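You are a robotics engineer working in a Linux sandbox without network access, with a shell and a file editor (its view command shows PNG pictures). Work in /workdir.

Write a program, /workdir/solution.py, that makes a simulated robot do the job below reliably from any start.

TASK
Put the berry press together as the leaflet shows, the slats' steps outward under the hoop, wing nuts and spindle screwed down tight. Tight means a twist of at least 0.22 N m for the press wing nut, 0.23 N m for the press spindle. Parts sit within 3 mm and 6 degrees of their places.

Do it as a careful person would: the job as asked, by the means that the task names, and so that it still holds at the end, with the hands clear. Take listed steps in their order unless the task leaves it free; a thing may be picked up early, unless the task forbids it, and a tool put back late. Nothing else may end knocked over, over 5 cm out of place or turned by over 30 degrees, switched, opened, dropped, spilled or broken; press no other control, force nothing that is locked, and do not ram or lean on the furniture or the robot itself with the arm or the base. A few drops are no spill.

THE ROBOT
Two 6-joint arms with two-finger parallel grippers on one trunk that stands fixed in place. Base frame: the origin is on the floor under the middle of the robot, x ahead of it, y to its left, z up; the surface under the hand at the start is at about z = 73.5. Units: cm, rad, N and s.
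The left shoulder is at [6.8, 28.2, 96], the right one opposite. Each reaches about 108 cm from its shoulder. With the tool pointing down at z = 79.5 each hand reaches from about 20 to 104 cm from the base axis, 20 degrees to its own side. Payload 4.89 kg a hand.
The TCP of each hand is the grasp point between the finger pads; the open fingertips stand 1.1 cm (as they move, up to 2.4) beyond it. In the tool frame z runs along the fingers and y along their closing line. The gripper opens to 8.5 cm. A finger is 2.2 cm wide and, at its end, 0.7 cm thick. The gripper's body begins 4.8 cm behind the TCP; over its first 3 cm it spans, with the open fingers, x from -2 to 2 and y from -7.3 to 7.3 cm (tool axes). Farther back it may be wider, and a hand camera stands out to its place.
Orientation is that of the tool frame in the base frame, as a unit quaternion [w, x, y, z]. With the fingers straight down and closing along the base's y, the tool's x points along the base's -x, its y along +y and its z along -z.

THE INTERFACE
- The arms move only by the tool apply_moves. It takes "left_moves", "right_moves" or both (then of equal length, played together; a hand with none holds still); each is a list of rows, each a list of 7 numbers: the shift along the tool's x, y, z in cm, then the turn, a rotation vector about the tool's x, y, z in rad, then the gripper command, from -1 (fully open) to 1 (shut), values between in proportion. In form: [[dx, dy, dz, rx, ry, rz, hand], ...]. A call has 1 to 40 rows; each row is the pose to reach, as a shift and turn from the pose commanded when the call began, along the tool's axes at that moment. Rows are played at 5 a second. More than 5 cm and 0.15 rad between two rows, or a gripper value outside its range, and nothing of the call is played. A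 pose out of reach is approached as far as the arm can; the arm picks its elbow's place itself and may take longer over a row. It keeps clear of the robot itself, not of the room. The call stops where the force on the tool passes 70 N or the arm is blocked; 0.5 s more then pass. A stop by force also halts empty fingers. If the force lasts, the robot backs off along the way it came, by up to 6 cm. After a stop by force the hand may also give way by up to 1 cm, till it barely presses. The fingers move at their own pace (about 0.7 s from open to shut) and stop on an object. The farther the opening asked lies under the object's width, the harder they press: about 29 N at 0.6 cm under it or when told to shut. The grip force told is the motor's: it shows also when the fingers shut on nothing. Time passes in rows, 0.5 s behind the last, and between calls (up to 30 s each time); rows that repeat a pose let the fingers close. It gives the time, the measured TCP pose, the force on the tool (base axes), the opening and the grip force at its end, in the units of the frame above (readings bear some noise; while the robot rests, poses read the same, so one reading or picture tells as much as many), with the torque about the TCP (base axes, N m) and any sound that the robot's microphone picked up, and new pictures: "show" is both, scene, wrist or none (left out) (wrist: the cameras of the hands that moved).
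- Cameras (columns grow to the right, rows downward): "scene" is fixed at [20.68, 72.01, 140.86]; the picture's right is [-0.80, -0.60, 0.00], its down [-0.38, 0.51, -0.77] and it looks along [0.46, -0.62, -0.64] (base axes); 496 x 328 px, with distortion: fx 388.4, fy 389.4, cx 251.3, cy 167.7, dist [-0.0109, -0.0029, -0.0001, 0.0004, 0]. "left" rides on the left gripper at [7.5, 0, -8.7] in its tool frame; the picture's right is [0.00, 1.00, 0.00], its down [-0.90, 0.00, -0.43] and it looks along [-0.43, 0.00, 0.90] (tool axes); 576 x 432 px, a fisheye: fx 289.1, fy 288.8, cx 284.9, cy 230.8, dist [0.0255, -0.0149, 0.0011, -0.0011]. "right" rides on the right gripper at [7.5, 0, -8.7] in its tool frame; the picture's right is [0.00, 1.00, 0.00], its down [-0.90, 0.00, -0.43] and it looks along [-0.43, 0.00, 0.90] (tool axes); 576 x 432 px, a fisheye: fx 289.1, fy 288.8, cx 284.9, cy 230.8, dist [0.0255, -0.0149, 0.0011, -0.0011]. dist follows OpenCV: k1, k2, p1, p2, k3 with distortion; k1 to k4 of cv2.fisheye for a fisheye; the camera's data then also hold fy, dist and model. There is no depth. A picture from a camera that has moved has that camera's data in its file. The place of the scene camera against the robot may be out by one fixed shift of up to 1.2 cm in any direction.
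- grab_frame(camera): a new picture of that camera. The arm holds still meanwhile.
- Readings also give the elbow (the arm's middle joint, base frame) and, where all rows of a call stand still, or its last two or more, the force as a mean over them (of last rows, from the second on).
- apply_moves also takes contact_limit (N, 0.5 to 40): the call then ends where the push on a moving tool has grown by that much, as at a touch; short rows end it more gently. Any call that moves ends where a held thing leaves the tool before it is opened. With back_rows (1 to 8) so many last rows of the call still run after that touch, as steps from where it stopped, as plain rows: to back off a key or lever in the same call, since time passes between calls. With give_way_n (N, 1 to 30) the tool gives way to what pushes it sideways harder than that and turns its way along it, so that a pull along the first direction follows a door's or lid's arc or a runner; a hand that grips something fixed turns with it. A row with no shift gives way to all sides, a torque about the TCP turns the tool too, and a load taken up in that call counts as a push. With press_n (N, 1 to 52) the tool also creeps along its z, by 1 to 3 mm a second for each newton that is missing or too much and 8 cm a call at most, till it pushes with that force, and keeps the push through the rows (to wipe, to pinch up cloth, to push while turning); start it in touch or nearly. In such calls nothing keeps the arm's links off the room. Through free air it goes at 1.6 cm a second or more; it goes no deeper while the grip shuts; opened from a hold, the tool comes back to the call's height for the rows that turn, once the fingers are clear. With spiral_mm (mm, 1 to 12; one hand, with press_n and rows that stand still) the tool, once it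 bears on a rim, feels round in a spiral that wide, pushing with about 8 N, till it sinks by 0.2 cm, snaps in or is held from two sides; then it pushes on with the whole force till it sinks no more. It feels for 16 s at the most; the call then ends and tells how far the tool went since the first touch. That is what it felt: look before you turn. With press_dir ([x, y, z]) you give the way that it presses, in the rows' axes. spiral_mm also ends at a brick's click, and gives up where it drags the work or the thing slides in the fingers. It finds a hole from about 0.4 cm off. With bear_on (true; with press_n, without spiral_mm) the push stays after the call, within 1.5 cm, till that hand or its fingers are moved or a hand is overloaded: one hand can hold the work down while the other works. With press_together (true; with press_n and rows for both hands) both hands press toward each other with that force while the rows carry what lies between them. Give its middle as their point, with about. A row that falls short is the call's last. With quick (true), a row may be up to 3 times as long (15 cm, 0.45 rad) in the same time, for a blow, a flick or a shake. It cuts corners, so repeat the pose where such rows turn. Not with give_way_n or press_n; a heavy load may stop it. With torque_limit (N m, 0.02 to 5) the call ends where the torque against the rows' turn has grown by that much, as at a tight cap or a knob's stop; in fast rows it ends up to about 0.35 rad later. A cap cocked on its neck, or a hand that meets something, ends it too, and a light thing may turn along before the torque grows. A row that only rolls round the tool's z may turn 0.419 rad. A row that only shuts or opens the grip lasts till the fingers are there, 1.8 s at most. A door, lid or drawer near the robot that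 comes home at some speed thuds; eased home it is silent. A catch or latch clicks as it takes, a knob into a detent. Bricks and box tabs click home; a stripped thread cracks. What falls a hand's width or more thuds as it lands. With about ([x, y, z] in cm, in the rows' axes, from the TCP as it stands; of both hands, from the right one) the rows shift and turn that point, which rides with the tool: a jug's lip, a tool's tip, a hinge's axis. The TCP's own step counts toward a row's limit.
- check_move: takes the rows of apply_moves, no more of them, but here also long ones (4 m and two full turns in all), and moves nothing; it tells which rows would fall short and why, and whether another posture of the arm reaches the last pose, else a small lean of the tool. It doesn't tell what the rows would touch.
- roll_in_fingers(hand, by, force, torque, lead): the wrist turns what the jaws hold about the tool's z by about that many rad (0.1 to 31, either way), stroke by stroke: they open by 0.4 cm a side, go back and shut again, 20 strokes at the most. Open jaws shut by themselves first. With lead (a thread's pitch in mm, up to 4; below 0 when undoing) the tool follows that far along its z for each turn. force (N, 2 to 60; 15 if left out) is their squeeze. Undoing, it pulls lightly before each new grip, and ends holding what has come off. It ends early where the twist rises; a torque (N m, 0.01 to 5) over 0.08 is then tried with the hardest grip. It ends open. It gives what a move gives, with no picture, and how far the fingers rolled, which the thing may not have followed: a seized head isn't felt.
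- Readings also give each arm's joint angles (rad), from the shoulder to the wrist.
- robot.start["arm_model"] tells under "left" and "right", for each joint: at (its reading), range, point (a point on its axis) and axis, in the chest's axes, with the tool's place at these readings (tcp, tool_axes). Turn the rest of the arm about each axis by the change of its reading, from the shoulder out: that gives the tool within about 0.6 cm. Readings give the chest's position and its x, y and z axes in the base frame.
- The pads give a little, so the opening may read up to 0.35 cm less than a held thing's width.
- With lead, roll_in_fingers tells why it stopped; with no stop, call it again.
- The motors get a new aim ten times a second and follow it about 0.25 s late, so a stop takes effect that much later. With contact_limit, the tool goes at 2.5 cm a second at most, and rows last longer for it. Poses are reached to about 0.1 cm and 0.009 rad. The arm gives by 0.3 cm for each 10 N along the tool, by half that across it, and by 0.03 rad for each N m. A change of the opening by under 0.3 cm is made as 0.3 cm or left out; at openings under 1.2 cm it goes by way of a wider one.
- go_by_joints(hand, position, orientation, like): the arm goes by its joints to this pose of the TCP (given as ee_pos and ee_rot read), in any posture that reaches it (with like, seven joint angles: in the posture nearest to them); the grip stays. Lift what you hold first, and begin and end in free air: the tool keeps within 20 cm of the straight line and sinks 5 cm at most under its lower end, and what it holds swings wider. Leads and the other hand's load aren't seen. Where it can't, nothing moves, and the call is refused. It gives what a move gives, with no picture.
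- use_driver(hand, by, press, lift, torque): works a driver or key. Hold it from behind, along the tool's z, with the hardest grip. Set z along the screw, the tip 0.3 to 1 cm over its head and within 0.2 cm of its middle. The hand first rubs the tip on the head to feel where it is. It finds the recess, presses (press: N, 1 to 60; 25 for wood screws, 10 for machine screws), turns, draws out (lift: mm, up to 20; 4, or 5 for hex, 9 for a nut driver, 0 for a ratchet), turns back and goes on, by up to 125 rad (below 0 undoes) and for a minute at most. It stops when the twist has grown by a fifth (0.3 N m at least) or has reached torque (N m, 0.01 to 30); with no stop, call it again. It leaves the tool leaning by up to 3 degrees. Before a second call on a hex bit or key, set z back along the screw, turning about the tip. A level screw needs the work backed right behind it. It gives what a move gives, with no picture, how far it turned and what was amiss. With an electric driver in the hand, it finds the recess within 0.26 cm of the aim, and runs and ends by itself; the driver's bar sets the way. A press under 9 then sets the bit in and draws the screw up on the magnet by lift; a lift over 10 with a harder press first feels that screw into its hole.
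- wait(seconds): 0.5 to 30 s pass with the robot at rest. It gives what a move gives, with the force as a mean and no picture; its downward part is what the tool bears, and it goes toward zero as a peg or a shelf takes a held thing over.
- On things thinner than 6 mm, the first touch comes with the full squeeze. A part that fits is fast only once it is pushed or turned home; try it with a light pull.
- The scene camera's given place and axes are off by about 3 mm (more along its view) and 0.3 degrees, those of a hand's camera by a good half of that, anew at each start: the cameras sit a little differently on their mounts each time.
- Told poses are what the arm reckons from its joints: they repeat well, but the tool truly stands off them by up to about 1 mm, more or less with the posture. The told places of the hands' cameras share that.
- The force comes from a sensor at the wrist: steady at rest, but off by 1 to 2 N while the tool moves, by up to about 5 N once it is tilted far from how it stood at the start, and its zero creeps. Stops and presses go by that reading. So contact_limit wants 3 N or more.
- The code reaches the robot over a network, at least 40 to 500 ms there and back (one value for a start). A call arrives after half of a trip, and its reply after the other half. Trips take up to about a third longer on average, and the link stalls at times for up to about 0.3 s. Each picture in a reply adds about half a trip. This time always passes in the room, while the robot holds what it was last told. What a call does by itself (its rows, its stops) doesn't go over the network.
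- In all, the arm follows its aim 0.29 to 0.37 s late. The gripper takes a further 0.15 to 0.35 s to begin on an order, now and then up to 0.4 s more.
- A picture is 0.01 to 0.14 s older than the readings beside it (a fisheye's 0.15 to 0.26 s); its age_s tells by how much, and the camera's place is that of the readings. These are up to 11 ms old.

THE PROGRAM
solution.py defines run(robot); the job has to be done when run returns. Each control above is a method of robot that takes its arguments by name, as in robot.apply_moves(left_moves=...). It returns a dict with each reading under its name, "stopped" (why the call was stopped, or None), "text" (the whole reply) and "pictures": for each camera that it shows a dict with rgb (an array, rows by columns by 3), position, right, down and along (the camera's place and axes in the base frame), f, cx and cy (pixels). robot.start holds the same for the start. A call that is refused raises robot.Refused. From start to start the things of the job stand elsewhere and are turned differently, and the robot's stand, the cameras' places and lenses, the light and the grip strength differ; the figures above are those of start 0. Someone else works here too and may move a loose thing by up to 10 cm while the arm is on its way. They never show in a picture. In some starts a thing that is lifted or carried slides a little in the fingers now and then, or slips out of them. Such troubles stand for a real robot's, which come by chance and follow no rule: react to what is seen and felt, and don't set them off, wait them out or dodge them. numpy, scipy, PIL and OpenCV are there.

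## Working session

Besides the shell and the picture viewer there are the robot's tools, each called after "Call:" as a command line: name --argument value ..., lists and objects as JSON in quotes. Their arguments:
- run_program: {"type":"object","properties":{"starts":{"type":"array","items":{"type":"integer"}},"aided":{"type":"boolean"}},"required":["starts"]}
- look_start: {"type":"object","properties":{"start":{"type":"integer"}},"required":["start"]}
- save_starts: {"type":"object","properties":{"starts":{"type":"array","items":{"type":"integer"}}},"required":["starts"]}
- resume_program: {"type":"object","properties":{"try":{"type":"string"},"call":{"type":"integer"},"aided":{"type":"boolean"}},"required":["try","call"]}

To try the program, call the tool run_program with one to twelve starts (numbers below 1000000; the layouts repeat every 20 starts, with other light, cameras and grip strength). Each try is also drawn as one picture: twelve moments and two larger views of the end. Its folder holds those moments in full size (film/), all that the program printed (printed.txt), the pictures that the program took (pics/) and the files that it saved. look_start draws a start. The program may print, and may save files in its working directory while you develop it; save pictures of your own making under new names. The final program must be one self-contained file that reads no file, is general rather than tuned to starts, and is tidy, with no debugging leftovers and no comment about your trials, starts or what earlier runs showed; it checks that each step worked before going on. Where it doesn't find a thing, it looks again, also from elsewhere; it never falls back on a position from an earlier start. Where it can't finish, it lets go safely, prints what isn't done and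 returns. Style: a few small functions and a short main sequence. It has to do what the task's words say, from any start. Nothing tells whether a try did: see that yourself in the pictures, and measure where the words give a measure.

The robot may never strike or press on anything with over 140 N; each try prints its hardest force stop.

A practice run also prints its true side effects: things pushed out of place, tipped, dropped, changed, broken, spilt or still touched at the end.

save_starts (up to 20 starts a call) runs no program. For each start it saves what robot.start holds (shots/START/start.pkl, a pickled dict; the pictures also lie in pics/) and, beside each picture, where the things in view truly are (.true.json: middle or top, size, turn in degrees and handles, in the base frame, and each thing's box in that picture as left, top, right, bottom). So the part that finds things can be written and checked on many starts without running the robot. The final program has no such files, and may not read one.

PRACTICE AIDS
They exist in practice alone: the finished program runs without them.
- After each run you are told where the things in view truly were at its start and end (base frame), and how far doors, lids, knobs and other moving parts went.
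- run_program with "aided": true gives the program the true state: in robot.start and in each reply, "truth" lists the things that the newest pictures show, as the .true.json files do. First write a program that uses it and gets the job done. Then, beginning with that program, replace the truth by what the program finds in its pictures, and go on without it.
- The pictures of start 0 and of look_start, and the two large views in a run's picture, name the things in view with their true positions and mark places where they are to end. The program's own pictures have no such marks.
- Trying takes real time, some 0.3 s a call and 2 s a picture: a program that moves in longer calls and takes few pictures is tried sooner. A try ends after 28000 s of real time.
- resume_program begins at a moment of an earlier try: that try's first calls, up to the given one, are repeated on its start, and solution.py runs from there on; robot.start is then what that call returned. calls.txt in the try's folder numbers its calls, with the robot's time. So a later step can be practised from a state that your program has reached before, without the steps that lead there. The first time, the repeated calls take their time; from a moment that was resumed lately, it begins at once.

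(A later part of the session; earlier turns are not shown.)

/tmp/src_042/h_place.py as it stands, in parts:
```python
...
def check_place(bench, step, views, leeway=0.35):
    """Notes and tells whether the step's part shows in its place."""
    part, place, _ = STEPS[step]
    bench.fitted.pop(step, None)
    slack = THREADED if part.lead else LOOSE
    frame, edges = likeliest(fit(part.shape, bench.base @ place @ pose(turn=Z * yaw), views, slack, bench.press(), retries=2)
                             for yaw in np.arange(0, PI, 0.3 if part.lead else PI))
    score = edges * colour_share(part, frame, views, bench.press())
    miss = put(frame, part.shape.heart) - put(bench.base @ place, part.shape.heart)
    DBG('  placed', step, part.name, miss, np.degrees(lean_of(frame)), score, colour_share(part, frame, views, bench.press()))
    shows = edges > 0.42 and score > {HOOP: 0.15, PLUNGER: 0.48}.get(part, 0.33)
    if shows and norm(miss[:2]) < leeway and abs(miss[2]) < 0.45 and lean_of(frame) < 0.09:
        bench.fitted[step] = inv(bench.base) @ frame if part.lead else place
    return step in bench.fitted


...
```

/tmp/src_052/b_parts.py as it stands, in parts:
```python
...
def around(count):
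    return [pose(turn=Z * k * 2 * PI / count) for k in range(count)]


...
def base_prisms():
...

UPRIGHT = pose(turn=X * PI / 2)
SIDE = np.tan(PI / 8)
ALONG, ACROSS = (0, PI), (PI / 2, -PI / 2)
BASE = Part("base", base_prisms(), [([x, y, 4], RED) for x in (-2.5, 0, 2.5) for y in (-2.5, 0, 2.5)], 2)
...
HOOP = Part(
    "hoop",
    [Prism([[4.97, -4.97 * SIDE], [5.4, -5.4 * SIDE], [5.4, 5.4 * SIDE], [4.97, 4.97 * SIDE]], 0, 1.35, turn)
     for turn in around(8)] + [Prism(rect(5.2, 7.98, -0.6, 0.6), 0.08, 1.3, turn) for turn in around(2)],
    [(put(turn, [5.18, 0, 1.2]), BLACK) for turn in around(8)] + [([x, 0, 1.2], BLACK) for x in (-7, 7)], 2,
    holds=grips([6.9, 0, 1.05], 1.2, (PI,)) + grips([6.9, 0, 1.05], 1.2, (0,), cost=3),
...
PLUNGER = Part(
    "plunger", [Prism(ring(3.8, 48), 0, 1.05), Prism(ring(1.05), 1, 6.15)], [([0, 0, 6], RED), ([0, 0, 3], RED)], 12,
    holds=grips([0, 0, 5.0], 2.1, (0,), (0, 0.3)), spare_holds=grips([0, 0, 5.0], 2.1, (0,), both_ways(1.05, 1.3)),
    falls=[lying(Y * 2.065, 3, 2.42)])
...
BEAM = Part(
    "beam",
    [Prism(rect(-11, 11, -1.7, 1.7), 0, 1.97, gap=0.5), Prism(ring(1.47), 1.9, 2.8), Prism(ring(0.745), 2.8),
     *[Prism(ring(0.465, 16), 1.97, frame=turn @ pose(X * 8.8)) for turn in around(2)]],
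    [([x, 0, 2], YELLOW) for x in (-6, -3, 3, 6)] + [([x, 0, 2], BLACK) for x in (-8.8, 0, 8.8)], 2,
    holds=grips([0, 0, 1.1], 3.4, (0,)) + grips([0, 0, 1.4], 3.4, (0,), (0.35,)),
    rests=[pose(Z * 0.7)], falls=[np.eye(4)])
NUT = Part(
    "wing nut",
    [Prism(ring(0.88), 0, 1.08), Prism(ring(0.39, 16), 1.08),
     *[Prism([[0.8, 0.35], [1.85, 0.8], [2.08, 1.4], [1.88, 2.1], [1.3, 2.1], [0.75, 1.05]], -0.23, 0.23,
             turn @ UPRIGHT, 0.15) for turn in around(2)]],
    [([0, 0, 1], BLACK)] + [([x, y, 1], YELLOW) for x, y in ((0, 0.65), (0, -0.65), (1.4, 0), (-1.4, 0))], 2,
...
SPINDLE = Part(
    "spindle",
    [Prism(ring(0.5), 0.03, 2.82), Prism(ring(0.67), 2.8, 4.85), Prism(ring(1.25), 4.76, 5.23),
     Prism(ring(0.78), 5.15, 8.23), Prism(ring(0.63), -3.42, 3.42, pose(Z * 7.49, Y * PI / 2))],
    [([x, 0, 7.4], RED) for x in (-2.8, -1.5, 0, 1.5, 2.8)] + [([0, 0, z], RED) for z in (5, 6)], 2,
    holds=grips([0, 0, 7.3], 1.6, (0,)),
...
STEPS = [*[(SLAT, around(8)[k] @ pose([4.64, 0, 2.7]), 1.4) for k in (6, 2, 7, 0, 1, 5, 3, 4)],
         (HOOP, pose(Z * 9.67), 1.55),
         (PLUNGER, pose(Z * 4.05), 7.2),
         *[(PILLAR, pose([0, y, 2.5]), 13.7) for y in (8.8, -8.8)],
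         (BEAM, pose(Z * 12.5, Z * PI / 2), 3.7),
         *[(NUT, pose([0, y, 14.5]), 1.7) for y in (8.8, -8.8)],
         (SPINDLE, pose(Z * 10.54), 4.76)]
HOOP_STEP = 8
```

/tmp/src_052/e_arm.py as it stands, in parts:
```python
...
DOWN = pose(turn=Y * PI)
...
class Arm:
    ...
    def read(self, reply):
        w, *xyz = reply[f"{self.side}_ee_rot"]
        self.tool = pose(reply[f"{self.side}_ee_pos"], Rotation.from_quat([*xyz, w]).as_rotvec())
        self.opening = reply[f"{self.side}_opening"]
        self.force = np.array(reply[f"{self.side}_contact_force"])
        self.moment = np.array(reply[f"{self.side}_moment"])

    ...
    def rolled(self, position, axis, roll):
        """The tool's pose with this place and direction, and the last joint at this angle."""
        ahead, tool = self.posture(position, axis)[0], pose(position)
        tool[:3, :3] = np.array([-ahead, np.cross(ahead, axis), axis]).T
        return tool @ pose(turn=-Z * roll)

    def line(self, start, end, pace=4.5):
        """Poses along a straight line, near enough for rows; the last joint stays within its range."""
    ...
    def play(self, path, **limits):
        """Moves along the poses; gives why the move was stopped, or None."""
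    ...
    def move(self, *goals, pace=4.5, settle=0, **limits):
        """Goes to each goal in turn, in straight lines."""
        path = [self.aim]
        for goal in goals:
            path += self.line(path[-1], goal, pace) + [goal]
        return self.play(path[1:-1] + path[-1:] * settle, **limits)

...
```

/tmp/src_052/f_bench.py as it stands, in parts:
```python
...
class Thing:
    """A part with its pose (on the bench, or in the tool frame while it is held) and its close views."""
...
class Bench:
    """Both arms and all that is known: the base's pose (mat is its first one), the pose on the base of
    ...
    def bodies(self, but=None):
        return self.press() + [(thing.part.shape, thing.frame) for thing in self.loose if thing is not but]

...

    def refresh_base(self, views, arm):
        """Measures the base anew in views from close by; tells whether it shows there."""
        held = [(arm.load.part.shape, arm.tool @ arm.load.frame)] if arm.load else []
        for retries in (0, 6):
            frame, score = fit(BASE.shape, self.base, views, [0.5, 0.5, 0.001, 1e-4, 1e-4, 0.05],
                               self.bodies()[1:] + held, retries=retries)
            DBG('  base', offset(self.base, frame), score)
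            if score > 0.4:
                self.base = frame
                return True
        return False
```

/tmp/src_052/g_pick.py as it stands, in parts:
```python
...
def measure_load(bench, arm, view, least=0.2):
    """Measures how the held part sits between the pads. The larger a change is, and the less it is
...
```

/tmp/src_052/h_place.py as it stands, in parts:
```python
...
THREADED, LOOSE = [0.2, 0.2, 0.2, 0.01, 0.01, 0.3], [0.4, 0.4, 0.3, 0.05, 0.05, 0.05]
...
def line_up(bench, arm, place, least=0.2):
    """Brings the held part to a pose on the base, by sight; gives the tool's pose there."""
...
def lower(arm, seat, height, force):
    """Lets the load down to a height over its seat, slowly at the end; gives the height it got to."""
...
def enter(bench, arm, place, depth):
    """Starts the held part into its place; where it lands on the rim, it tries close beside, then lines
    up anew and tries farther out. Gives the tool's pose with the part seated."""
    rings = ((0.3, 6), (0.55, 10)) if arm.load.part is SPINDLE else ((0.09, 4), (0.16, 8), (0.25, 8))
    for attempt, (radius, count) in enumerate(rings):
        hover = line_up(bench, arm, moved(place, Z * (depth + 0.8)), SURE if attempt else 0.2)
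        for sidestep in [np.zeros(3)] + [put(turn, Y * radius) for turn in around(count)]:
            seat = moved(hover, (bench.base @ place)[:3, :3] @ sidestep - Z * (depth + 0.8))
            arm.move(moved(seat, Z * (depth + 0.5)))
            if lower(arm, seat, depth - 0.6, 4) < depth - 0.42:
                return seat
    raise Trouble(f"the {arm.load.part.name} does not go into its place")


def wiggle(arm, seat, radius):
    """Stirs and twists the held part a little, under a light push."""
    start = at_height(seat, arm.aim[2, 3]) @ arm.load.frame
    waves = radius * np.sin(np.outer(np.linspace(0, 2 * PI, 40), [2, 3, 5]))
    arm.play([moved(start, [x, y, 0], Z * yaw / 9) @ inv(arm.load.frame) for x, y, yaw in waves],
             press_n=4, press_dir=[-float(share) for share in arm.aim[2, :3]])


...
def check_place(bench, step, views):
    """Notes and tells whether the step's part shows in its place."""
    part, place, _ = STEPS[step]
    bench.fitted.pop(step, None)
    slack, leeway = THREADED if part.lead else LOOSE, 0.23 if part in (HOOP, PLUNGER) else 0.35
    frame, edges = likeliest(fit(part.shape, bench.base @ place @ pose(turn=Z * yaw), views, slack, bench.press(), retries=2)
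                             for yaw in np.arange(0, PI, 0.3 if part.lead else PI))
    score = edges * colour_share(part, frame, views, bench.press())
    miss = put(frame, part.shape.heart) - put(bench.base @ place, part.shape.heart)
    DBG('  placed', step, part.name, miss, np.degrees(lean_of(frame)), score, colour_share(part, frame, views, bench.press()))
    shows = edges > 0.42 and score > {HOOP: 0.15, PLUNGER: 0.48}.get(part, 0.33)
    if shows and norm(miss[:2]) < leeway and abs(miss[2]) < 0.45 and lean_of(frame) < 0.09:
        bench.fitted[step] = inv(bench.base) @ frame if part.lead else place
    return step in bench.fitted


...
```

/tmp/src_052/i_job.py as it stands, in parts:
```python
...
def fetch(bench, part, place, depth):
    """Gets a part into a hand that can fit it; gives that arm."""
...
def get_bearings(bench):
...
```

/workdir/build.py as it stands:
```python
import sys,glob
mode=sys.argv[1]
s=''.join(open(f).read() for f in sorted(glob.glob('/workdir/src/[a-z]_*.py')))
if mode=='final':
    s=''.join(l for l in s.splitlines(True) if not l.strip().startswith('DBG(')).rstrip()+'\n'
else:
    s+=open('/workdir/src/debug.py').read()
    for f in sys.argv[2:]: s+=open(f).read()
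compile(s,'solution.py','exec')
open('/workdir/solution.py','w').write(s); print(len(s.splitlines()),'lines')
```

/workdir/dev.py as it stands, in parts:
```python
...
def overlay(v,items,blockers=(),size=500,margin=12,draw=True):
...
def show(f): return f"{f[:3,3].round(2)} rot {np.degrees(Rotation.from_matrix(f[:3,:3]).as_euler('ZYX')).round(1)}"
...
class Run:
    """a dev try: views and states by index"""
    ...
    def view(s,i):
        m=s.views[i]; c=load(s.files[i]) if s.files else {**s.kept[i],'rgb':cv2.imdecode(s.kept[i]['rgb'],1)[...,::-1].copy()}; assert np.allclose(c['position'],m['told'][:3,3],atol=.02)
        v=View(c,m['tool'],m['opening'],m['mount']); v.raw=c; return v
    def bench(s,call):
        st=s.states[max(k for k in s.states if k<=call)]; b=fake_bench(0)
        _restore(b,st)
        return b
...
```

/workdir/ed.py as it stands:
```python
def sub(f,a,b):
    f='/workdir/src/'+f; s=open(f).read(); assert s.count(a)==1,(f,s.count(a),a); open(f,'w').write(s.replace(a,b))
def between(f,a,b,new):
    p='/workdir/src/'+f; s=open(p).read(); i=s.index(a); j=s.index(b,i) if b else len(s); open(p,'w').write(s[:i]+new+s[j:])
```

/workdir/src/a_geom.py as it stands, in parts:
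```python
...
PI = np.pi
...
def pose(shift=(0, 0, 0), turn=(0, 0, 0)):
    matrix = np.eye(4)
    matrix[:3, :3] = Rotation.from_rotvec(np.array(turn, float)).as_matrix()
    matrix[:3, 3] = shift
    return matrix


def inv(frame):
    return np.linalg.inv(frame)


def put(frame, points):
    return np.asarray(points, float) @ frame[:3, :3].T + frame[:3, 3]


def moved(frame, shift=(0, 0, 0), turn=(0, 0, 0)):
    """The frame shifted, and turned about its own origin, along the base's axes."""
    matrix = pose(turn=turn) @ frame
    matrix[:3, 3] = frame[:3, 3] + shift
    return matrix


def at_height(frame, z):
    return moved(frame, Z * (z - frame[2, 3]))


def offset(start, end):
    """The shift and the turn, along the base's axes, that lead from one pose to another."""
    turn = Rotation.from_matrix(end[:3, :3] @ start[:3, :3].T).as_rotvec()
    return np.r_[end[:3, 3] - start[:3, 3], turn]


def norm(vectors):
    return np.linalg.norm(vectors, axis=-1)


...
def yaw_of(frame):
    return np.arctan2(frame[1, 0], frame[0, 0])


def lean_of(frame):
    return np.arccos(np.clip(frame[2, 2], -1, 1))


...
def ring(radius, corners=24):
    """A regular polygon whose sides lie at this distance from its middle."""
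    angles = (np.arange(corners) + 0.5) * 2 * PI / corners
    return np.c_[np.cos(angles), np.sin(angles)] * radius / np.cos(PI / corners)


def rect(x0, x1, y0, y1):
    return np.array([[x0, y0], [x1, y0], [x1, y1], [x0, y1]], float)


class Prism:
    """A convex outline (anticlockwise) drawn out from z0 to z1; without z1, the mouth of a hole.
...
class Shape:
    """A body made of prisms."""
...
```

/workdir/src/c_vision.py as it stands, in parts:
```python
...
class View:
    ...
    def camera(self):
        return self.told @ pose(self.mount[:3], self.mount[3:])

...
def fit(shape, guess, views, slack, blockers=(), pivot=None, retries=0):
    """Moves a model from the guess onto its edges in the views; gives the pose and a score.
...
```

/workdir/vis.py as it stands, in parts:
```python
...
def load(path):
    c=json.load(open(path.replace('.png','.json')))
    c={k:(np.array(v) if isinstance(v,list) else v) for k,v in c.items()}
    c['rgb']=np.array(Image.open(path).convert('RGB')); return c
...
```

```bash
cd /workdir && for d in runs/046_* runs/052_*; do echo -n "${d: -2}:"; grep "placed 8" $d/log.txt | awk '{printf "%s ", $(NF-2)}'; done; echo; python3 - <<'E'
exec(open('/workdir/ed.py').read())
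between('f_bench.py','    def refresh_base(',None,'''    def refresh_base(self, views, arm):
        """Measures the base anew in views from close by; tells whether it shows there.
        A hand with the spindle hides most of it, so the beam stands in for it then."""
        others = self.bodies() + ([(arm.load.part.shape, arm.tool @ arm.load.frame)] if arm.load else [])
        mark = BEAM if arm.load and arm.load.part is SPINDLE else BASE
        shape, guess = others.pop([shape for shape, _ in others].index(mark.shape))
        for retries in (0, 6):
            frame, score = fit(shape, guess, views, [0.5, 0.5, 0.001, 1e-4, 1e-4, 0.05], others, retries=retries)
            DBG('  base', offset(guess, frame), score)
            if score > 0.4:
                self.base = frame @ inv(guess) @ self.base
                return True
        return False


''')
E
cat > /tmp/t.py <<'E'
exec(open('dev.py').read())
np.set_printoptions(precision=2)
S=[]
def DBG(*a): S.append(a[-1])
E=[]
for d in sorted(glob.glob('runs/052_*')+glob.glob('runs/046_*')):
    R=Run(d); line=d[-2:]; base=None
    for i,m in enumerate(R.views):
        s=R.states.get(m['call'])
        if not s or not any(a['load'] and a['load'][0]=='SPINDLE' for a in s['arms']): base=None; continue
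        b=R.bench(m['call']); arm=[a for a in b.arms if a.load][0]; v=R.view(i); arm.tool=v.tool
        if base is None: base=R.bench(m['call']-1).base
        if norm((v.tool@arm.load.frame)[:2,3]-b.base[:2,3])>3: continue
        b.base=base; ok=b.refresh_base([v],arm); base=b.base
        T=[t for mm in R.views[:i+1] for t in mm['truth'] or [] if 'beam' in t['name']][-1]
        e=b.base[:2,3]-T['centre'][:2]; E.append(e); line+=f" {e}{S[-1]:.2f}"
    print(line[:170])
print(np.percentile(norm(np.array(E)),[50,90,99,100]))
E
python3 - < /tmp/t.py
```

```text
24:0.49 0.48 0.60 0.80 25:0.79 0.10 0.65 0.52 27:0.85 0.08 0.53 28:0.31 0.99 29:0.91 0.75 0.28 0.33 0.35 0.18 0.37 30:0.40 0.36 0.61 0.90 31:2.09 0.81 0.20 0.48 0.41 0.17 0.20 0.26 0.38 0.65 0.60 32:0.53 0.07 0.09 33:1.28 0.58 34:0.30 0.52 35:0.54 0.08 0.09 36:0.84 1.08 37:0.34 0.58 0.52 0.28 38:39:0.13 0.60 40:0.95 0.89 0.32 41:4.34 5.37 4.55 6.87 0.88 1.47 0.22 0.18 42:0.73 0.88 0.50 43:0.68 0.73 0.63 0.47 0.41 0.61 0.83 0.37 44:0.71 0.45 45:0.46 0.14 0.13 0.17 0.12 46:0.44 0.45 47:0.15 0.90 48:0.08 1.02 
24 [ 0.32 -0.07]0.76 [ 0.42 -0.09]0.67
25 [ 0.43 -0.11]0.67 [ 0.78 -0.15]0.43
27 [0.24 0.19]0.73 [0.25 0.21]0.68 [0.01 0.02]0.83 [-0.04  0.04]0.65 [-0.02  0.03]0.75 [-0.03  0.05]0.75 [-0.05  0.03]0.75 [0.02 0.02]0.84 [0.02 0.03]0.78 [ 0.   -0.02]0.
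28 [0.32 0.03]0.73 [0.46 0.02]0.65 [-0.01  0.04]0.77 [-0.06  0.05]0.68 [-0.04  0.03]0.65
29 [-0.07 -0.09]0.54 [-0.04 -0.09]0.56
30 [0.34 0.  ]0.78 [ 0.39 -0.  ]0.69
31
32 [0.21 0.47]0.57 [0.24 0.5 ]0.59 [0.2  0.54]0.56 [0.24 0.62]0.57 [ 0.41 -0.43]0.65 [ 0.49 -0.51]0.59
33 [-0.01 -0.06]0.78 [ 0.01 -0.06]0.79
34 [0.25 0.23]0.71 [0.31 0.29]0.65
35 [0.28 0.25]0.75 [0.32 0.26]0.69
36 [ 0.37 -0.12]0.71 [ 0.46 -0.15]0.64
37 [ 0.3  -0.02]0.76 [ 0.29 -0.04]0.74
38
39 [0.23 0.18]0.76 [0.23 0.22]0.75
40 [0.15 0.22]0.78 [0.18 0.18]0.72
41 [0.34 0.01]0.75 [0.62 0.07]0.46
42 [ 0.35 -0.14]0.71 [ 0.4  -0.19]0.64
43 [-0.   -0.13]0.78 [ 0.01 -0.17]0.79 [-0.02 -0.13]0.81 [ 0.01 -0.12]0.67
44 [ 0.26 -0.07]0.77 [ 0.3  -0.05]0.72
45 [0.41 0.01]0.72 [ 0.59 -0.02]0.56
46 [-0.    0.16]0.74 [-0.01  0.17]0.75
47 [0.27 0.35]0.68 [0.33 0.34]0.59
48 [0.27 0.29]0.76 [0.42 0.52]0.57
[0.3  0.57 0.73 0.79]
```

```bash
cd /workdir && cat > /tmp/t2.py <<'E'
exec(open('dev.py').read())
np.set_printoptions(precision=2)
ims=[]
for d in ('runs/046_start25','runs/052_start45','runs/052_start48'):
    R=Run(d); col=[]
    for i,m in enumerate(R.views):
        s=R.states.get(m['call'])
        if not s or not any(a['load'] and a['load'][0]=='SPINDLE' for a in s['arms']): continue
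        b=R.bench(m['call']); arm=[a for a in b.arms if a.load][0]; v=R.view(i); arm.tool=v.tool
        if norm((v.tool@arm.load.frame)[:2,3]-b.base[:2,3])>3: base=b.base; continue
        b.base=base; b.refresh_base([v],arm); print(show(v.tool),v.camera[:3,3]-b.base[:3,3])
        held=[(SPINDLE.shape,v.tool@arm.load.frame)]
        col.append(overlay(v,[(BEAM.shape,b.base@b.fitted[12])],held,size=640)[170:470])
    ims.append(np.hstack(col[:2]))
cv2.imwrite('/tmp/a.png',np.vstack(ims)[...,::-1])
E
python3 - < /tmp/t2.py
```

```text
  base [ 0.34  0.03  0.   -0.    0.    0.  ] 0.6742756239480718
[69.62  6.07 98.36] rot [ 178.1   64.2 -177.4] [-13.75   0.94  21.09]
  base [ 0.68 -0.01  0.    0.    0.   -0.  ] 0.4268689894676407
[70.19  6.1  95.74] rot [ 178.1   64.2 -177.4] [-13.51   1.03  18.49]
  base [ 0.31  0.12  0.    0.    0.   -0.  ] 0.716574105747719
[69.79  5.26 99.23] rot [-177.3   66.3 -178. ] [-13.75  -0.34  21.75]
  base [ 0.48  0.09  0.   -0.   -0.   -0.01] 0.5543277560151905
[70.52  5.49 95.76] rot [179.1  65.8 178.6] [-13.21   0.08  18.36]
  base [ 0.35  0.41  0.    0.   -0.    0.  ] 0.7640283209036822
[75.1  -0.39 98.99] rot [-130.2   66.4 -176.9] [-9.71 -9.75 21.49]
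  base [ 0.37  0.35  0.    0.    0.   -0.01] 0.3893480079005536
  base [0.5  0.62 0.   0.   0.   0.01] 0.5689651952617286
[75.75 -0.19 95.71] rot [-127.8   67.5 -172.8] [-9.3  -9.6  17.99]
```

View /tmp/a.png

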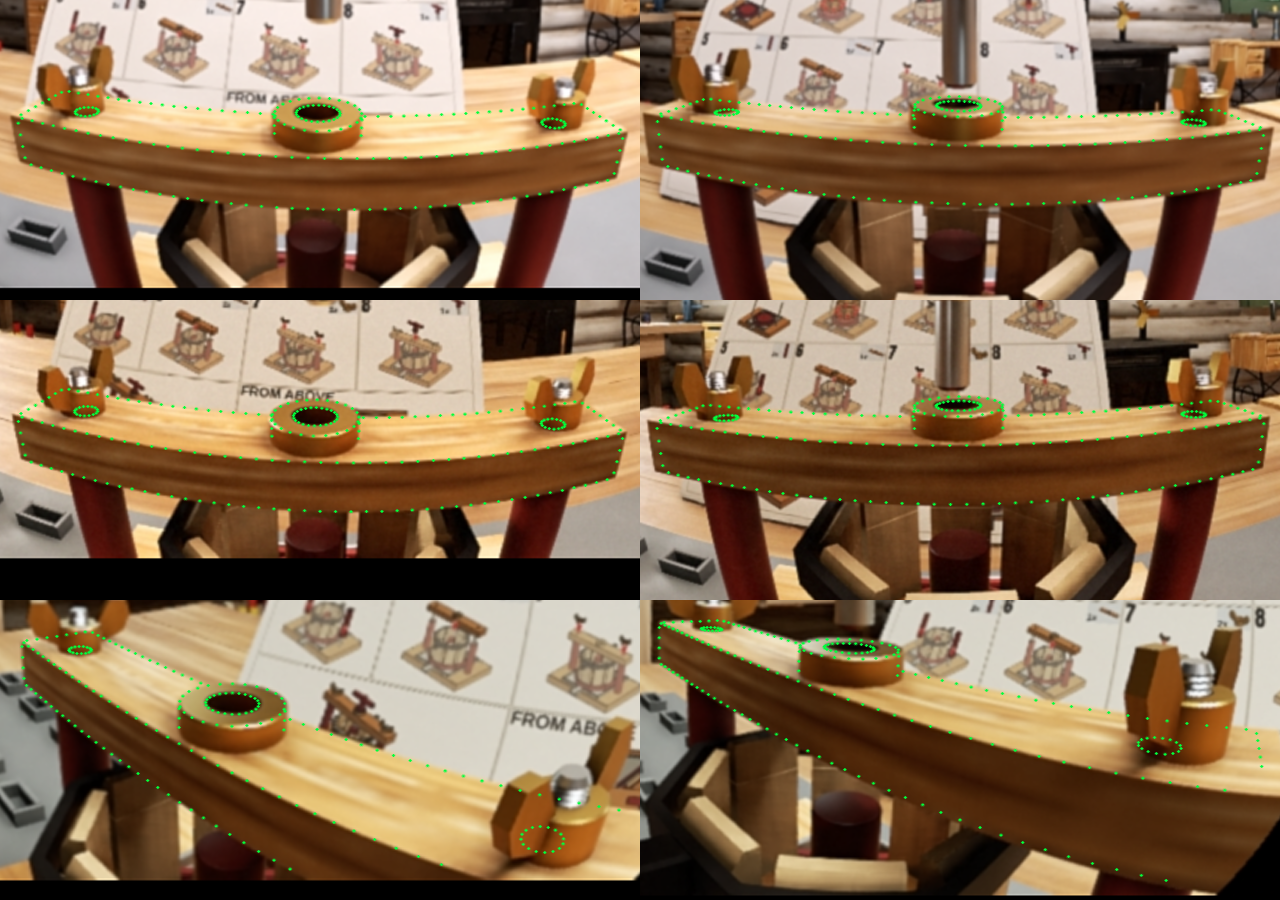

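```bash
cd /workdir && python3 - <<'E'
exec(open('/workdir/ed.py').read())
sub('f_bench.py','''        mark = BEAM if arm.load and arm.load.part is SPINDLE else BASE
''','''        mark, rise = (BEAM, 0.4) if arm.load and arm.load.part is SPINDLE else (BASE, 0.001)
''')
sub('f_bench.py','[0.5, 0.5, 0.001, 1e-4, 1e-4, 0.05], others','[0.5, 0.5, rise, 1e-4, 1e-4, 0.05], others')
sub('f_bench.py','self.base = frame @ inv(guess) @ self.base','self.base = at_height(frame @ inv(guess) @ self.base, self.base[2, 3])')
E
python3 - < /tmp/t.py | cut -c1-120
```

```text
24 [ 0.21 -0.06]0.79 [ 0.22 -0.07]0.78
25 [ 0.17 -0.05]0.82 [ 0.16 -0.02]0.76
27 [0.13 0.06]0.79 [0.11 0.05]0.78 [0.   0.02]0.83 [-0.04  0.05]0.64 [-0.02  0.04]0.75 [-0.02  0.05]0.77 [-0.04  0.04]0.
28 [0.18 0.03]0.78 [0.2  0.03]0.76 [-0.01  0.04]0.77 [-0.05  0.07]0.70 [-0.04  0.03]0.65
29 [-0.07 -0.07]0.54 [-0.04 -0.06]0.58
30 [0.21 0.  ]0.83 [0.16 0.01]0.80
31
32 [0.06 0.17]0.69 [0.08 0.18]0.69 [0.05 0.18]0.70 [0.06 0.2 ]0.67 [ 0.19 -0.13]0.83 [ 0.18 -0.1 ]0.82
33 [-0.01 -0.05]0.78 [ 0.01 -0.04]0.81
34 [0.09 0.01]0.79 [0.1  0.01]0.80
35 [0.14 0.16]0.84 [0.15 0.15]0.81
36 [ 0.17 -0.06]0.82 [ 0.15 -0.09]0.80
37 [ 0.13 -0.04]0.86 [ 0.13 -0.05]0.84
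38
39 [0.11 0.06]0.82 [0.1  0.09]0.85
40 [0.08 0.16]0.82 [0.12 0.16]0.77
41 [0.17 0.02]0.83 [0.16 0.01]0.78
42 [ 0.12 -0.04]0.84 [ 0.11 -0.06]0.84
43 [-0.   -0.12]0.78 [ 0.01 -0.17]0.80 [-0.01 -0.12]0.82 [ 0.01 -0.11]0.68
44 [ 0.13 -0.06]0.82 [ 0.13 -0.04]0.79
45 [0.23 0.03]0.82 [0.2  0.04]0.79
46 [-0.01  0.13]0.74 [-0.02  0.11]0.79
47 [0.08 0.1 ]0.77 [0.11 0.11]0.72
48 [0.13 0.11]0.83 [0.12 0.1 ]0.84
[0.13 0.21 0.23 0.23]
```

```bash
cd /workdir && python3 - <<'E'
exec(open('/workdir/ed.py').read())
between('f_bench.py','    def refresh_base(',None,'''    def refresh_base(self, views, arm):
        """Measures the base anew in views from close by; tells whether it shows there.
        A hand with the spindle hides most of it, so the beam is measured along with it then."""
        shape, rise, others = BASE.shape, 0.001, self.bodies()[1:]
        if arm.load:
            others.append((arm.load.part.shape, arm.tool @ arm.load.frame))
        if arm.load and arm.load.part is SPINDLE:
            shape, rise, others = BASE_WITH_BEAM, 0.3, [body for body in others if body[0] is not BEAM.shape]
        for retries in (0, 6):
            frame, score = fit(shape, self.base, views, [0.5, 0.5, rise, 1e-4, 1e-4, 0.05], others, retries=retries)
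            DBG('  base', offset(self.base, frame), score)
            if score > 0.4:
                self.base = at_height(frame, self.base[2, 3])
                return True
        return False


''')
sub('b_parts.py','''    "beam",
    [Prism(rect(-11, 11, -1.7, 1.7), 0, 1.97, gap=0.5), Prism(ring(1.47), 1.9, 2.8), Prism(ring(0.745), 2.8),
     *[Prism(ring(0.465, 16), 1.97, frame=turn @ pose(X * 8.8)) for turn in around(2)]],
''','''    "beam", beam_prisms(np.eye(4)),
''')
sub('b_parts.py','''UPRIGHT = pose(turn=X * PI / 2)
''','''def beam_prisms(frame):
    return [Prism(rect(-11, 11, -1.7, 1.7), 0, 1.97, frame, 0.5), Prism(ring(1.47), 1.9, 2.8, frame),
            Prism(ring(0.745), 2.8, frame=frame),
            *[Prism(ring(0.465, 16), 1.97, frame=frame @ turn @ pose(X * 8.8)) for turn in around(2)]]


UPRIGHT = pose(turn=X * PI / 2)
''')
sub('b_parts.py','HOOP_STEP = 8\n','HOOP_STEP, BEAM_STEP = 8, 12\nBASE_WITH_BEAM = Shape(*base_prisms(), *beam_prisms(STEPS[BEAM_STEP][1]))\n')
E
python3 - < /tmp/t.py | cut -c1-130
```

```text
24 [ 0.22 -0.08]0.75 [ 0.25 -0.1 ]0.73
25 [ 0.17 -0.05]0.77 [ 0.18 -0.03]0.72
27 [0.12 0.06]0.73 [0.1  0.06]0.72 [-0.01  0.15]0.72 [-0.04  0.11]0.72 [-0.02  0.1 ]0.76 [-0.02  0.11]0.77 [-0.04  0.13]0.75 [0.01
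28 [0.19 0.01]0.75 [0.21 0.02]0.72 [-0.01  0.04]0.74 [-0.06  0.05]0.73 [-0.03  0.02]0.68
29 [-0.06 -0.14]0.53 [-0.03 -0.12]0.56
30 [0.18 0.04]0.77 [0.16 0.03]0.74
31
32 [-0.01 -0.  ]0.57 [0.04 0.09]0.58 [0.01 0.16]0.60 [0.03 0.19]0.59 [ 0.19 -0.14]0.76 [ 0.18 -0.11]0.75
33 [-0.01 -0.05]0.75 [ 0.01 -0.04]0.77
34 [ 0.08 -0.  ]0.71 [0.1  0.01]0.73
35 [0.14 0.15]0.74 [0.11 0.07]0.70
36 [ 0.16 -0.08]0.77 [ 0.14 -0.11]0.75
37 [ 0.15 -0.07]0.78 [ 0.14 -0.08]0.74
38
39 [0.1  0.07]0.78 [0.1 0.1]0.75
40 [0.08 0.15]0.72 [0.12 0.14]0.66
41 [0.17 0.03]0.78 [0.14 0.02]0.73
42 [ 0.14 -0.08]0.76 [ 0.14 -0.1 ]0.76
43 [ 0.   -0.13]0.74 [ 0.01 -0.16]0.75 [-0.01 -0.12]0.77 [ 0.02 -0.11]0.68
44 [ 0.13 -0.04]0.79 [ 0.13 -0.02]0.78
45 [0.23 0.03]0.79 [0.19 0.04]0.76
46 [-0.    0.15]0.72 [-0.01  0.12]0.78
47 [0.08 0.11]0.71 [0.09 0.12]0.66
48 [0.12 0.1 ]0.77 [0.11 0.09]0.78
[0.14 0.2  0.25 0.26]
```

```bash
cd /workdir && cp /tmp/src_052/b_parts.py src/b_parts.py && python3 - <<'E'
exec(open('/workdir/ed.py').read())
between('f_bench.py','    def refresh_base(',None,'''    def refresh_base(self, views, arm):
        """Measures the base anew in views from close by; tells whether it shows there.
        A hand with the spindle hides most of it, so the beam stands in for it then."""
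        others = self.bodies() + ([(arm.load.part.shape, arm.tool @ arm.load.frame)] if arm.load else [])
        mark, rise = (BEAM, 0.4) if arm.load and arm.load.part is SPINDLE else (BASE, 0.001)
        shape, guess = others.pop([shape for shape, _ in others].index(mark.shape))
        for retries in (0, 6):
            frame, score = fit(shape, guess, views, [0.5, 0.5, rise, 1e-4, 1e-4, 0.05], others, retries=retries)
            DBG('  base', offset(guess, frame), score)
            if score > 0.4:
                self.base = at_height(frame @ inv(guess) @ self.base, self.base[2, 3])
                return True
        return False


''')
E
cat > /tmp/t.py <<'E'
import sys,glob,pickle,numpy as np,collections
np.set_printoptions(precision=3,suppress=True)
S=collections.defaultdict(list)
for d in sorted(glob.glob('runs/052_*')+glob.glob('runs/046_*')):
    if d[-2:] in ('38','41'): continue
    D=pickle.load(open(d+'/dbg.pkl','rb'))
    for i,v in enumerate(D['views']):
        s=D['states'].get(v['call']); T=v['truth'] or []
        if not s or i<19: continue
        B=np.array(s['base']); b=[t for t in T if 'base' in t['name']]
        for a in s['arms']:
            if a['load'] and a['load'][0]=='NUT' and b:
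                F=v['tool']@np.array(a['load'][1]); c=F[:3,3]+F[:3,2]*1.05
                t=min((np.array(t['centre']) for t in T),key=lambda p:np.linalg.norm(p-c))
                if np.linalg.norm(t-c)<1 and c[2]>88:
                    S['nut est-true '+v['side']].append(c-t); S['base est-true '+v['side']].append(B[:3,3]-b[0]['centre'])
        for t in T:
            if b and ('nut' in t['name'] and t['centre'][2]==90.0 or 'pillar' in t['name'] and t['centre'][2]==82.0): S['rod-base '+t['name']].append(np.array(t['centre'])-b[0]['centre'])
for k,e in sorted(S.items()): print(k,len(e),np.mean(e,0),np.std(e,0))
E
python3 /tmp/t.py
```

```text
base est-true left 42 [ 1.152 -0.041 -8.239] [0.041 0.054 0.037]
base est-true right 74 [ 1.114 -0.01  -8.252] [0.041 0.046 0.068]
nut est-true left 42 [-0.081  0.063 -0.226] [0.056 0.057 0.122]
nut est-true right 74 [-0.077 -0.001 -0.165] [0.075 0.036 0.086]
rod-base press pillar 2347 [ 1.104  0.502 -0.5  ] [0.157 8.79  0.   ]
rod-base press wing nut 1177 [1.103 1.758 7.5  ] [0.163 8.622 0.   ]
```

```bash
cd /workdir && cat > /tmp/t.py <<'E'
exec(open('dev.py').read())
DBG=lambda *a:0
picks=[]
for d in sorted(glob.glob('runs/052_*')+glob.glob('runs/046_*')):
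    if d[-2:] in ('38','41'): continue
    R=Run(d); cur=None
    for i,m in enumerate(R.views):
        s=R.states.get(m['call']-1)
        if not s or not any(a['load'] and a['load'][0]=='NUT' for a in s['arms']) or m['opening']>2: cur=None; continue
        if cur is None: cur=[]; picks.append(cur)
        if len(cur)<3: cur.append((R.bench(m['call']-1),R.view(i),[np.array(t['centre']) for t in m['truth'] if 'nut' in t['name']]))
picks=[p for p in picks if len(p)==3 and lean_of(p[0][1].tool@DOWN)<0.1][:30]
def nut(r,h=0.39,w=0.23,top=1.08): return Shape(Prism(ring(r), 0, top), Prism(ring(h, 16), top),*[Prism([[0.8, 0.35], [1.85, 0.8], [2.08, 1.4], [1.88, 2.1], [1.3, 2.1], [0.75, 1.05]], -w, w, turn @ UPRIGHT, 0.15) for turn in around(2)])
def err(v,f,T):
    c=put(v.tool@f,Z*1.05); t=min(T,key=lambda p:norm(p-c)); return v.tool[:3,:3].T@(c-t)
for par in ((0.88,),(0.87,),(0.86,)):
    NUT.shape=nut(*par); E=[];E0=[]
    for p in picks:
        f=[a for a in p[0][0].arms if a.load][0].load.frame; f0=f
        for b,v,T in p:
            arm=copy.copy([a for a in b.arms if a.load][0]); arm.load=Thing(NUT,f); measure_load(b,arm,v); f=arm.load.frame
        E.append(err(v,f,T)); E0.append(err(v,f0,T))
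    print(par,len(E),np.median(E,0),np.std(E,0),'grasp',np.median(E0,0),np.std(E0,0))
E
time python3 - < /tmp/t.py
```

```text
(0.88,) 30 [-0.074  0.006  0.168] [0.068 0.046 0.088] grasp [-0.014 -0.001  0.135] [0.096 0.047 0.073]
(0.87,) 30 [-0.06   0.006  0.122] [0.08  0.046 0.1  ] grasp [-0.014 -0.001  0.135] [0.096 0.047 0.073]
(0.86,) 30 [-0.045  0.005  0.145] [0.093 0.046 0.11 ] grasp [-0.014 -0.001  0.135] [0.096 0.047 0.073]
real	8m50.136s
user	8m49.654s
sys	0m0.480s
```

```bash
cd /workdir && cat > h_spiral.py <<'E'

def _main(robot):
    bench = Bench(robot); get_bearings(bench)
    part, place, depth = STEPS[13]
    arm = fetch(bench, part, place, depth)
    axis = (bench.base @ place)[:3, 3]
    wound = arm.rolled(axis, -Z, 2.7) @ arm.load.frame
    place = pose(place[:3, 3], Z * (yaw_of(wound) - yaw_of(bench.base)))
    for method in ('spiral3', 'stir', 'spiral4'):
        for k, (x, y) in enumerate(((0.05, 0), (-0.3, 0), (-0.08, 0.22), (0.15, -0.1), (-0.25, -0.25), (0.1, 0.2))):
            if k % 3 == 0: hover = line_up(bench, arm, moved(place, Z * (depth + 0.8)))
            seat = moved(hover, [x, y, -depth - 0.8])
            arm.move(moved(seat, Z * (depth + 0.5)))
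            h = lower(arm, seat, depth - 0.6, 4)
            if h > depth - 0.42:
                if method == 'stir': wiggle(arm, seat, 0.2)
                else: arm.play([arm.aim] * 2, press_n=4 if method == 'spiral4' else 8, spiral_mm=int(method[-1]))
            DBG('RESULT', method, x, y, h, offset(moved(hover, -Z * (depth + 0.8)), arm.tool), arm.force)
            arm.move(at_height(arm.aim, hover[2, 3]), pace=0.3, contact_limit=8)
E
python3 - <<'E'
exec(open('/workdir/ed.py').read())
sub('h_place.py','''    rings = ((0.3, 6), (0.55, 10)) if arm.load.part is SPINDLE else ((0.09, 4), (0.16, 8), (0.25, 8))
''','''    rings = ((0.3, 6), (0.55, 10)) if arm.load.part is SPINDLE else ((0.09, 4), (0.16, 8), (0.25, 8))
    inside = depth - (1.4 if arm.load.part is SPINDLE else 0.6)
''')
sub('h_place.py','lower(arm, seat, depth - 0.6, 4) < depth - 0.42','lower(arm, seat, inside, 4) < inside + 0.18')
sub('h_place.py','''    slack, leeway = THREADED if part.lead else LOOSE, 0.23 if part in (HOOP, PLUNGER) else 0.35
''','''    slack = THREADED if part.lead else LOOSE
    leeway, most_lean = (0.23, 0.055) if part in (HOOP, PLUNGER) else (0.35, 0.09)
''')
sub('h_place.py','lean_of(frame) < 0.09:','lean_of(frame) < most_lean:')
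E
python3 build.py dev h_spiral.py
```

```text
1569 lines
```

Call:
run_program --starts '[37,32,25]' --aided true

```text
start 37: the program ran to its end; ended at 493 s after 148 calls; force stops 0; side effects: berry nut1 is still touched; picture: runs/053_start37/film.png
truly, at the start (base frame, cm): berry press base middle [61.4, -3.5, 82.5], turned -90.0 degrees; basket slat middle [62.5, 36.0, 78.6], turned 180.0 degrees; basket slat middle [62.5, 29.2, 78.6], turned 180.0 degrees; basket slat middle [62.5, 22.4, 78.6], turned 180.0 degrees; basket slat middle [62.5, 15.6, 78.6], turned 180.0 degrees; basket slat middle [70.0, 36.0, 78.6], turned 180.0 degrees; basket slat middle [70.0, 29.2, 78.6], turned 180.0 degrees; basket slat middle [70.0, 22.4, 78.6], turned 180.0 degrees; basket slat middle [70.0, 15.6, 78.6], turned 180.0 degrees; basket hoop middle [50.5, 28.2, 75.9], turned 27.0 degrees; pressing plunger middle [68.0, -26.0, 77.5], turned -90.0 degrees; press pillar middle [69.5, -35.5, 79.4], turned -90.0 degrees; press pillar middle [69.5, -42.5, 79.4], turned -90.0 degrees; press beam middle [46.5, -32.5, 76.6], turned -90.0 degrees; press wing nut middle [51.8, -19.6, 75.4], turned 172.0 degrees; press wing nut middle [53.3, -24.4, 75.4], turned -108.0 degrees
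truly, at the end (base frame, cm): berry press base middle [60.3, 2.3, 83.0], turned -94.0 degrees; basket slat middle [62.5, 36.0, 78.6], turned 180.0 degrees; basket slat middle [62.5, 29.2, 78.6], turned 180.0 degrees; basket slat middle [62.5, 22.4, 78.6], turned 180.0 degrees; basket slat middle [62.5, 15.5, 78.6], turned 180.0 degrees; basket slat middle [70.0, 36.0, 78.6], turned 180.0 degrees; basket slat middle [70.0, 29.2, 78.6], turned 180.0 degrees; basket slat middle [70.0, 22.4, 78.6], turned 180.0 degrees; basket slat middle [70.0, 15.6, 78.6], turned 180.0 degrees; basket hoop middle [50.5, 28.2, 75.9], turned 27.0 degrees; pressing plunger middle [68.0, -26.0, 77.5], turned -90.0 degrees; press pillar middle [69.5, -35.5, 79.4], turned -90.0 degrees; press pillar middle [69.5, -42.5, 79.4], turned -90.0 degrees; press beam middle [46.5, -32.5, 76.6], turned -90.0 degrees; press wing nut middle [51.8, -19.6, 75.4], turned 172.0 degrees; press wing nut middle [62.4, 12.4, 92.6], turned 130.0 degrees

start 32: the program ran to its end; ended at 431 s after 147 calls; force stops 0; side effects: berry nut0 is still touched; picture: runs/053_start32/film.png
truly, at the start (base frame, cm): berry press base middle [56.4, 1.5, 82.5], turned -90.0 degrees; basket slat middle [57.5, 41.0, 78.6], turned 180.0 degrees; basket slat middle [57.5, 34.2, 78.6], turned 180.0 degrees; basket slat middle [57.5, 27.4, 78.6], turned 180.0 degrees; basket slat middle [57.5, 20.6, 78.6], turned 180.0 degrees; basket slat middle [65.0, 41.0, 78.6], turned 180.0 degrees; basket slat middle [65.0, 34.2, 78.6], turned 180.0 degrees; basket slat middle [65.0, 27.4, 78.6], turned 180.0 degrees; basket slat middle [65.0, 20.6, 78.6], turned 180.0 degrees; basket hoop middle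 [45.2, 38.3, 75.6], turned -154.0 degrees; pressing plunger middle [63.0, -21.0, 77.5], turned -90.0 degrees; press pillar middle [64.5, -30.5, 79.4], turned -90.0 degrees; press pillar middle [64.5, -37.5, 79.4], turned -90.0 degrees; press beam middle [41.5, -27.5, 76.6], turned -90.0 degrees; press wing nut middle [47.8, -20.3, 75.4], turned 14.0 degrees; press wing nut middle [59.8, -35.2, 75.4], turned 142.0 degrees
truly, at the end (base frame, cm): berry press base middle [55.9, 7.2, 82.5], turned -90.0 degrees; basket slat middle [57.5, 41.0, 78.6], turned 180.0 degrees; basket slat middle [57.5, 34.2, 78.6], turned 180.0 degrees; basket slat middle [57.5, 27.4, 78.6], turned 180.0 degrees; basket slat middle [57.5, 20.6, 78.6], turned -180.0 degrees; basket slat middle [65.0, 41.0, 78.6], turned 180.0 degrees; basket slat middle [65.0, 34.2, 78.6], turned 180.0 degrees; basket slat middle [65.0, 27.4, 78.6], turned 180.0 degrees; basket slat middle [65.0, 20.5, 78.6], turned 180.0 degrees; basket hoop middle [45.2, 38.3, 75.6], turned -154.0 degrees; pressing plunger middle [63.0, -21.0, 77.5], turned -90.0 degrees; press pillar middle [64.5, -30.5, 79.4], turned -90.0 degrees; press pillar middle [64.5, -37.5, 79.4], turned -90.0 degrees; press beam middle [41.5, -27.5, 76.6], turned -90.0 degrees; press wing nut middle [57.0, 16.0, 90.8], turned 136.0 degrees; press wing nut middle [59.8, -35.2, 75.4], turned 142.0 degrees

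start 25: the program crashed; ended at 233 s after 70 calls; force stops 0; side effects: berry nut1 is still touched; picture: runs/053_start25/film.png
truly, at the start (base frame, cm): berry press base middle [71.3, 5.3, 82.5], turned -90.0 degrees; basket slat middle [72.6, 44.8, 78.6], turned 180.0 degrees; basket slat middle [72.6, 38.0, 78.6], turned 180.0 degrees; basket slat middle [72.5, 31.2, 78.6], turned 180.0 degrees; basket slat middle [72.5, 24.4, 78.6], turned 180.0 degrees; basket slat middle [80.1, 44.8, 78.6], turned 180.0 degrees; basket slat middle [80.1, 38.0, 78.6], turned 180.0 degrees; basket slat middle [80.0, 31.2, 78.6], turned 180.0 degrees; basket slat middle [80.0, 24.4, 78.6], turned 180.0 degrees; basket hoop middle [62.5, 39.6, 75.5], turned 170.0 degrees; pressing plunger middle [78.3, -13.9, 77.5], turned -84.0 degrees; press pillar middle [79.3, -26.7, 79.4], turned -90.0 degrees; press pillar middle [79.3, -33.7, 79.4], turned -90.0 degrees; press beam middle [54.3, -24.6, 76.6], turned 109.0 degrees; press wing nut middle [74.1, -22.7, 75.4], turned 138.0 degrees; press wing nut middle [67.4, -11.1, 75.4], turned -59.0 degrees
truly, at the end (base frame, cm): berry press base middle [71.1, 7.2, 82.5], turned -91.0 degrees; basket slat middle [72.6, 44.8, 78.6], turned 180.0 degrees; basket slat middle [72.6, 38.0, 78.6], turned 180.0 degrees; basket slat middle [72.5, 31.2, 78.6], turned 180.0 degrees; basket slat middle [72.5, 24.4, 78.6], turned 180.0 degrees; basket slat middle [80.1, 44.8, 78.6], turned 180.0 degrees; basket slat middle [80.1, 38.0, 78.6], turned 180.0 degrees; basket slat middle [80.0, 31.2, 78.6], turned 180.0 degrees; basket slat middle [80.0, 24.4, 78.6], turned 180.0 degrees; basket hoop middle [62.5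, 39.6, 75.5], turned 170.0 degrees; pressing plunger middle [78.3, -13.9, 77.5], turned -84.0 degrees; press pillar middle [79.3, -26.7, 79.4], turned -90.0 degrees; press pillar middle [79.3, -33.7, 79.4], turned -90.0 degrees; press beam middle [54.3, -24.6, 76.6], turned 109.0 degrees; press wing nut middle [74.1, -22.7, 75.4], turned 138.0 degrees; press wing nut middle [72.6, 14.2, 92.7], turned 143.0 degrees
Traceback (most recent call last):
  File "solution.py", line 1545, in run
    try: _main(_Spy(robot))
         ~~~~~^^^^^^^^^^^^^
  File "solution.py", line 1561, in _main
    if k % 3 == 0: hover = line_up(bench, arm, moved(place, Z * (depth + 0.8)))
                           ~~~~~~~^^^^^^^^^^^^^^^^^^^^^^^^^^^^^^^^^^^^^^^^^^^^^
  File "solution.py", line 1102, in line_up
    raise Trouble("the base is not where it was")
<run_path>.Trouble: the base is not where it was
```

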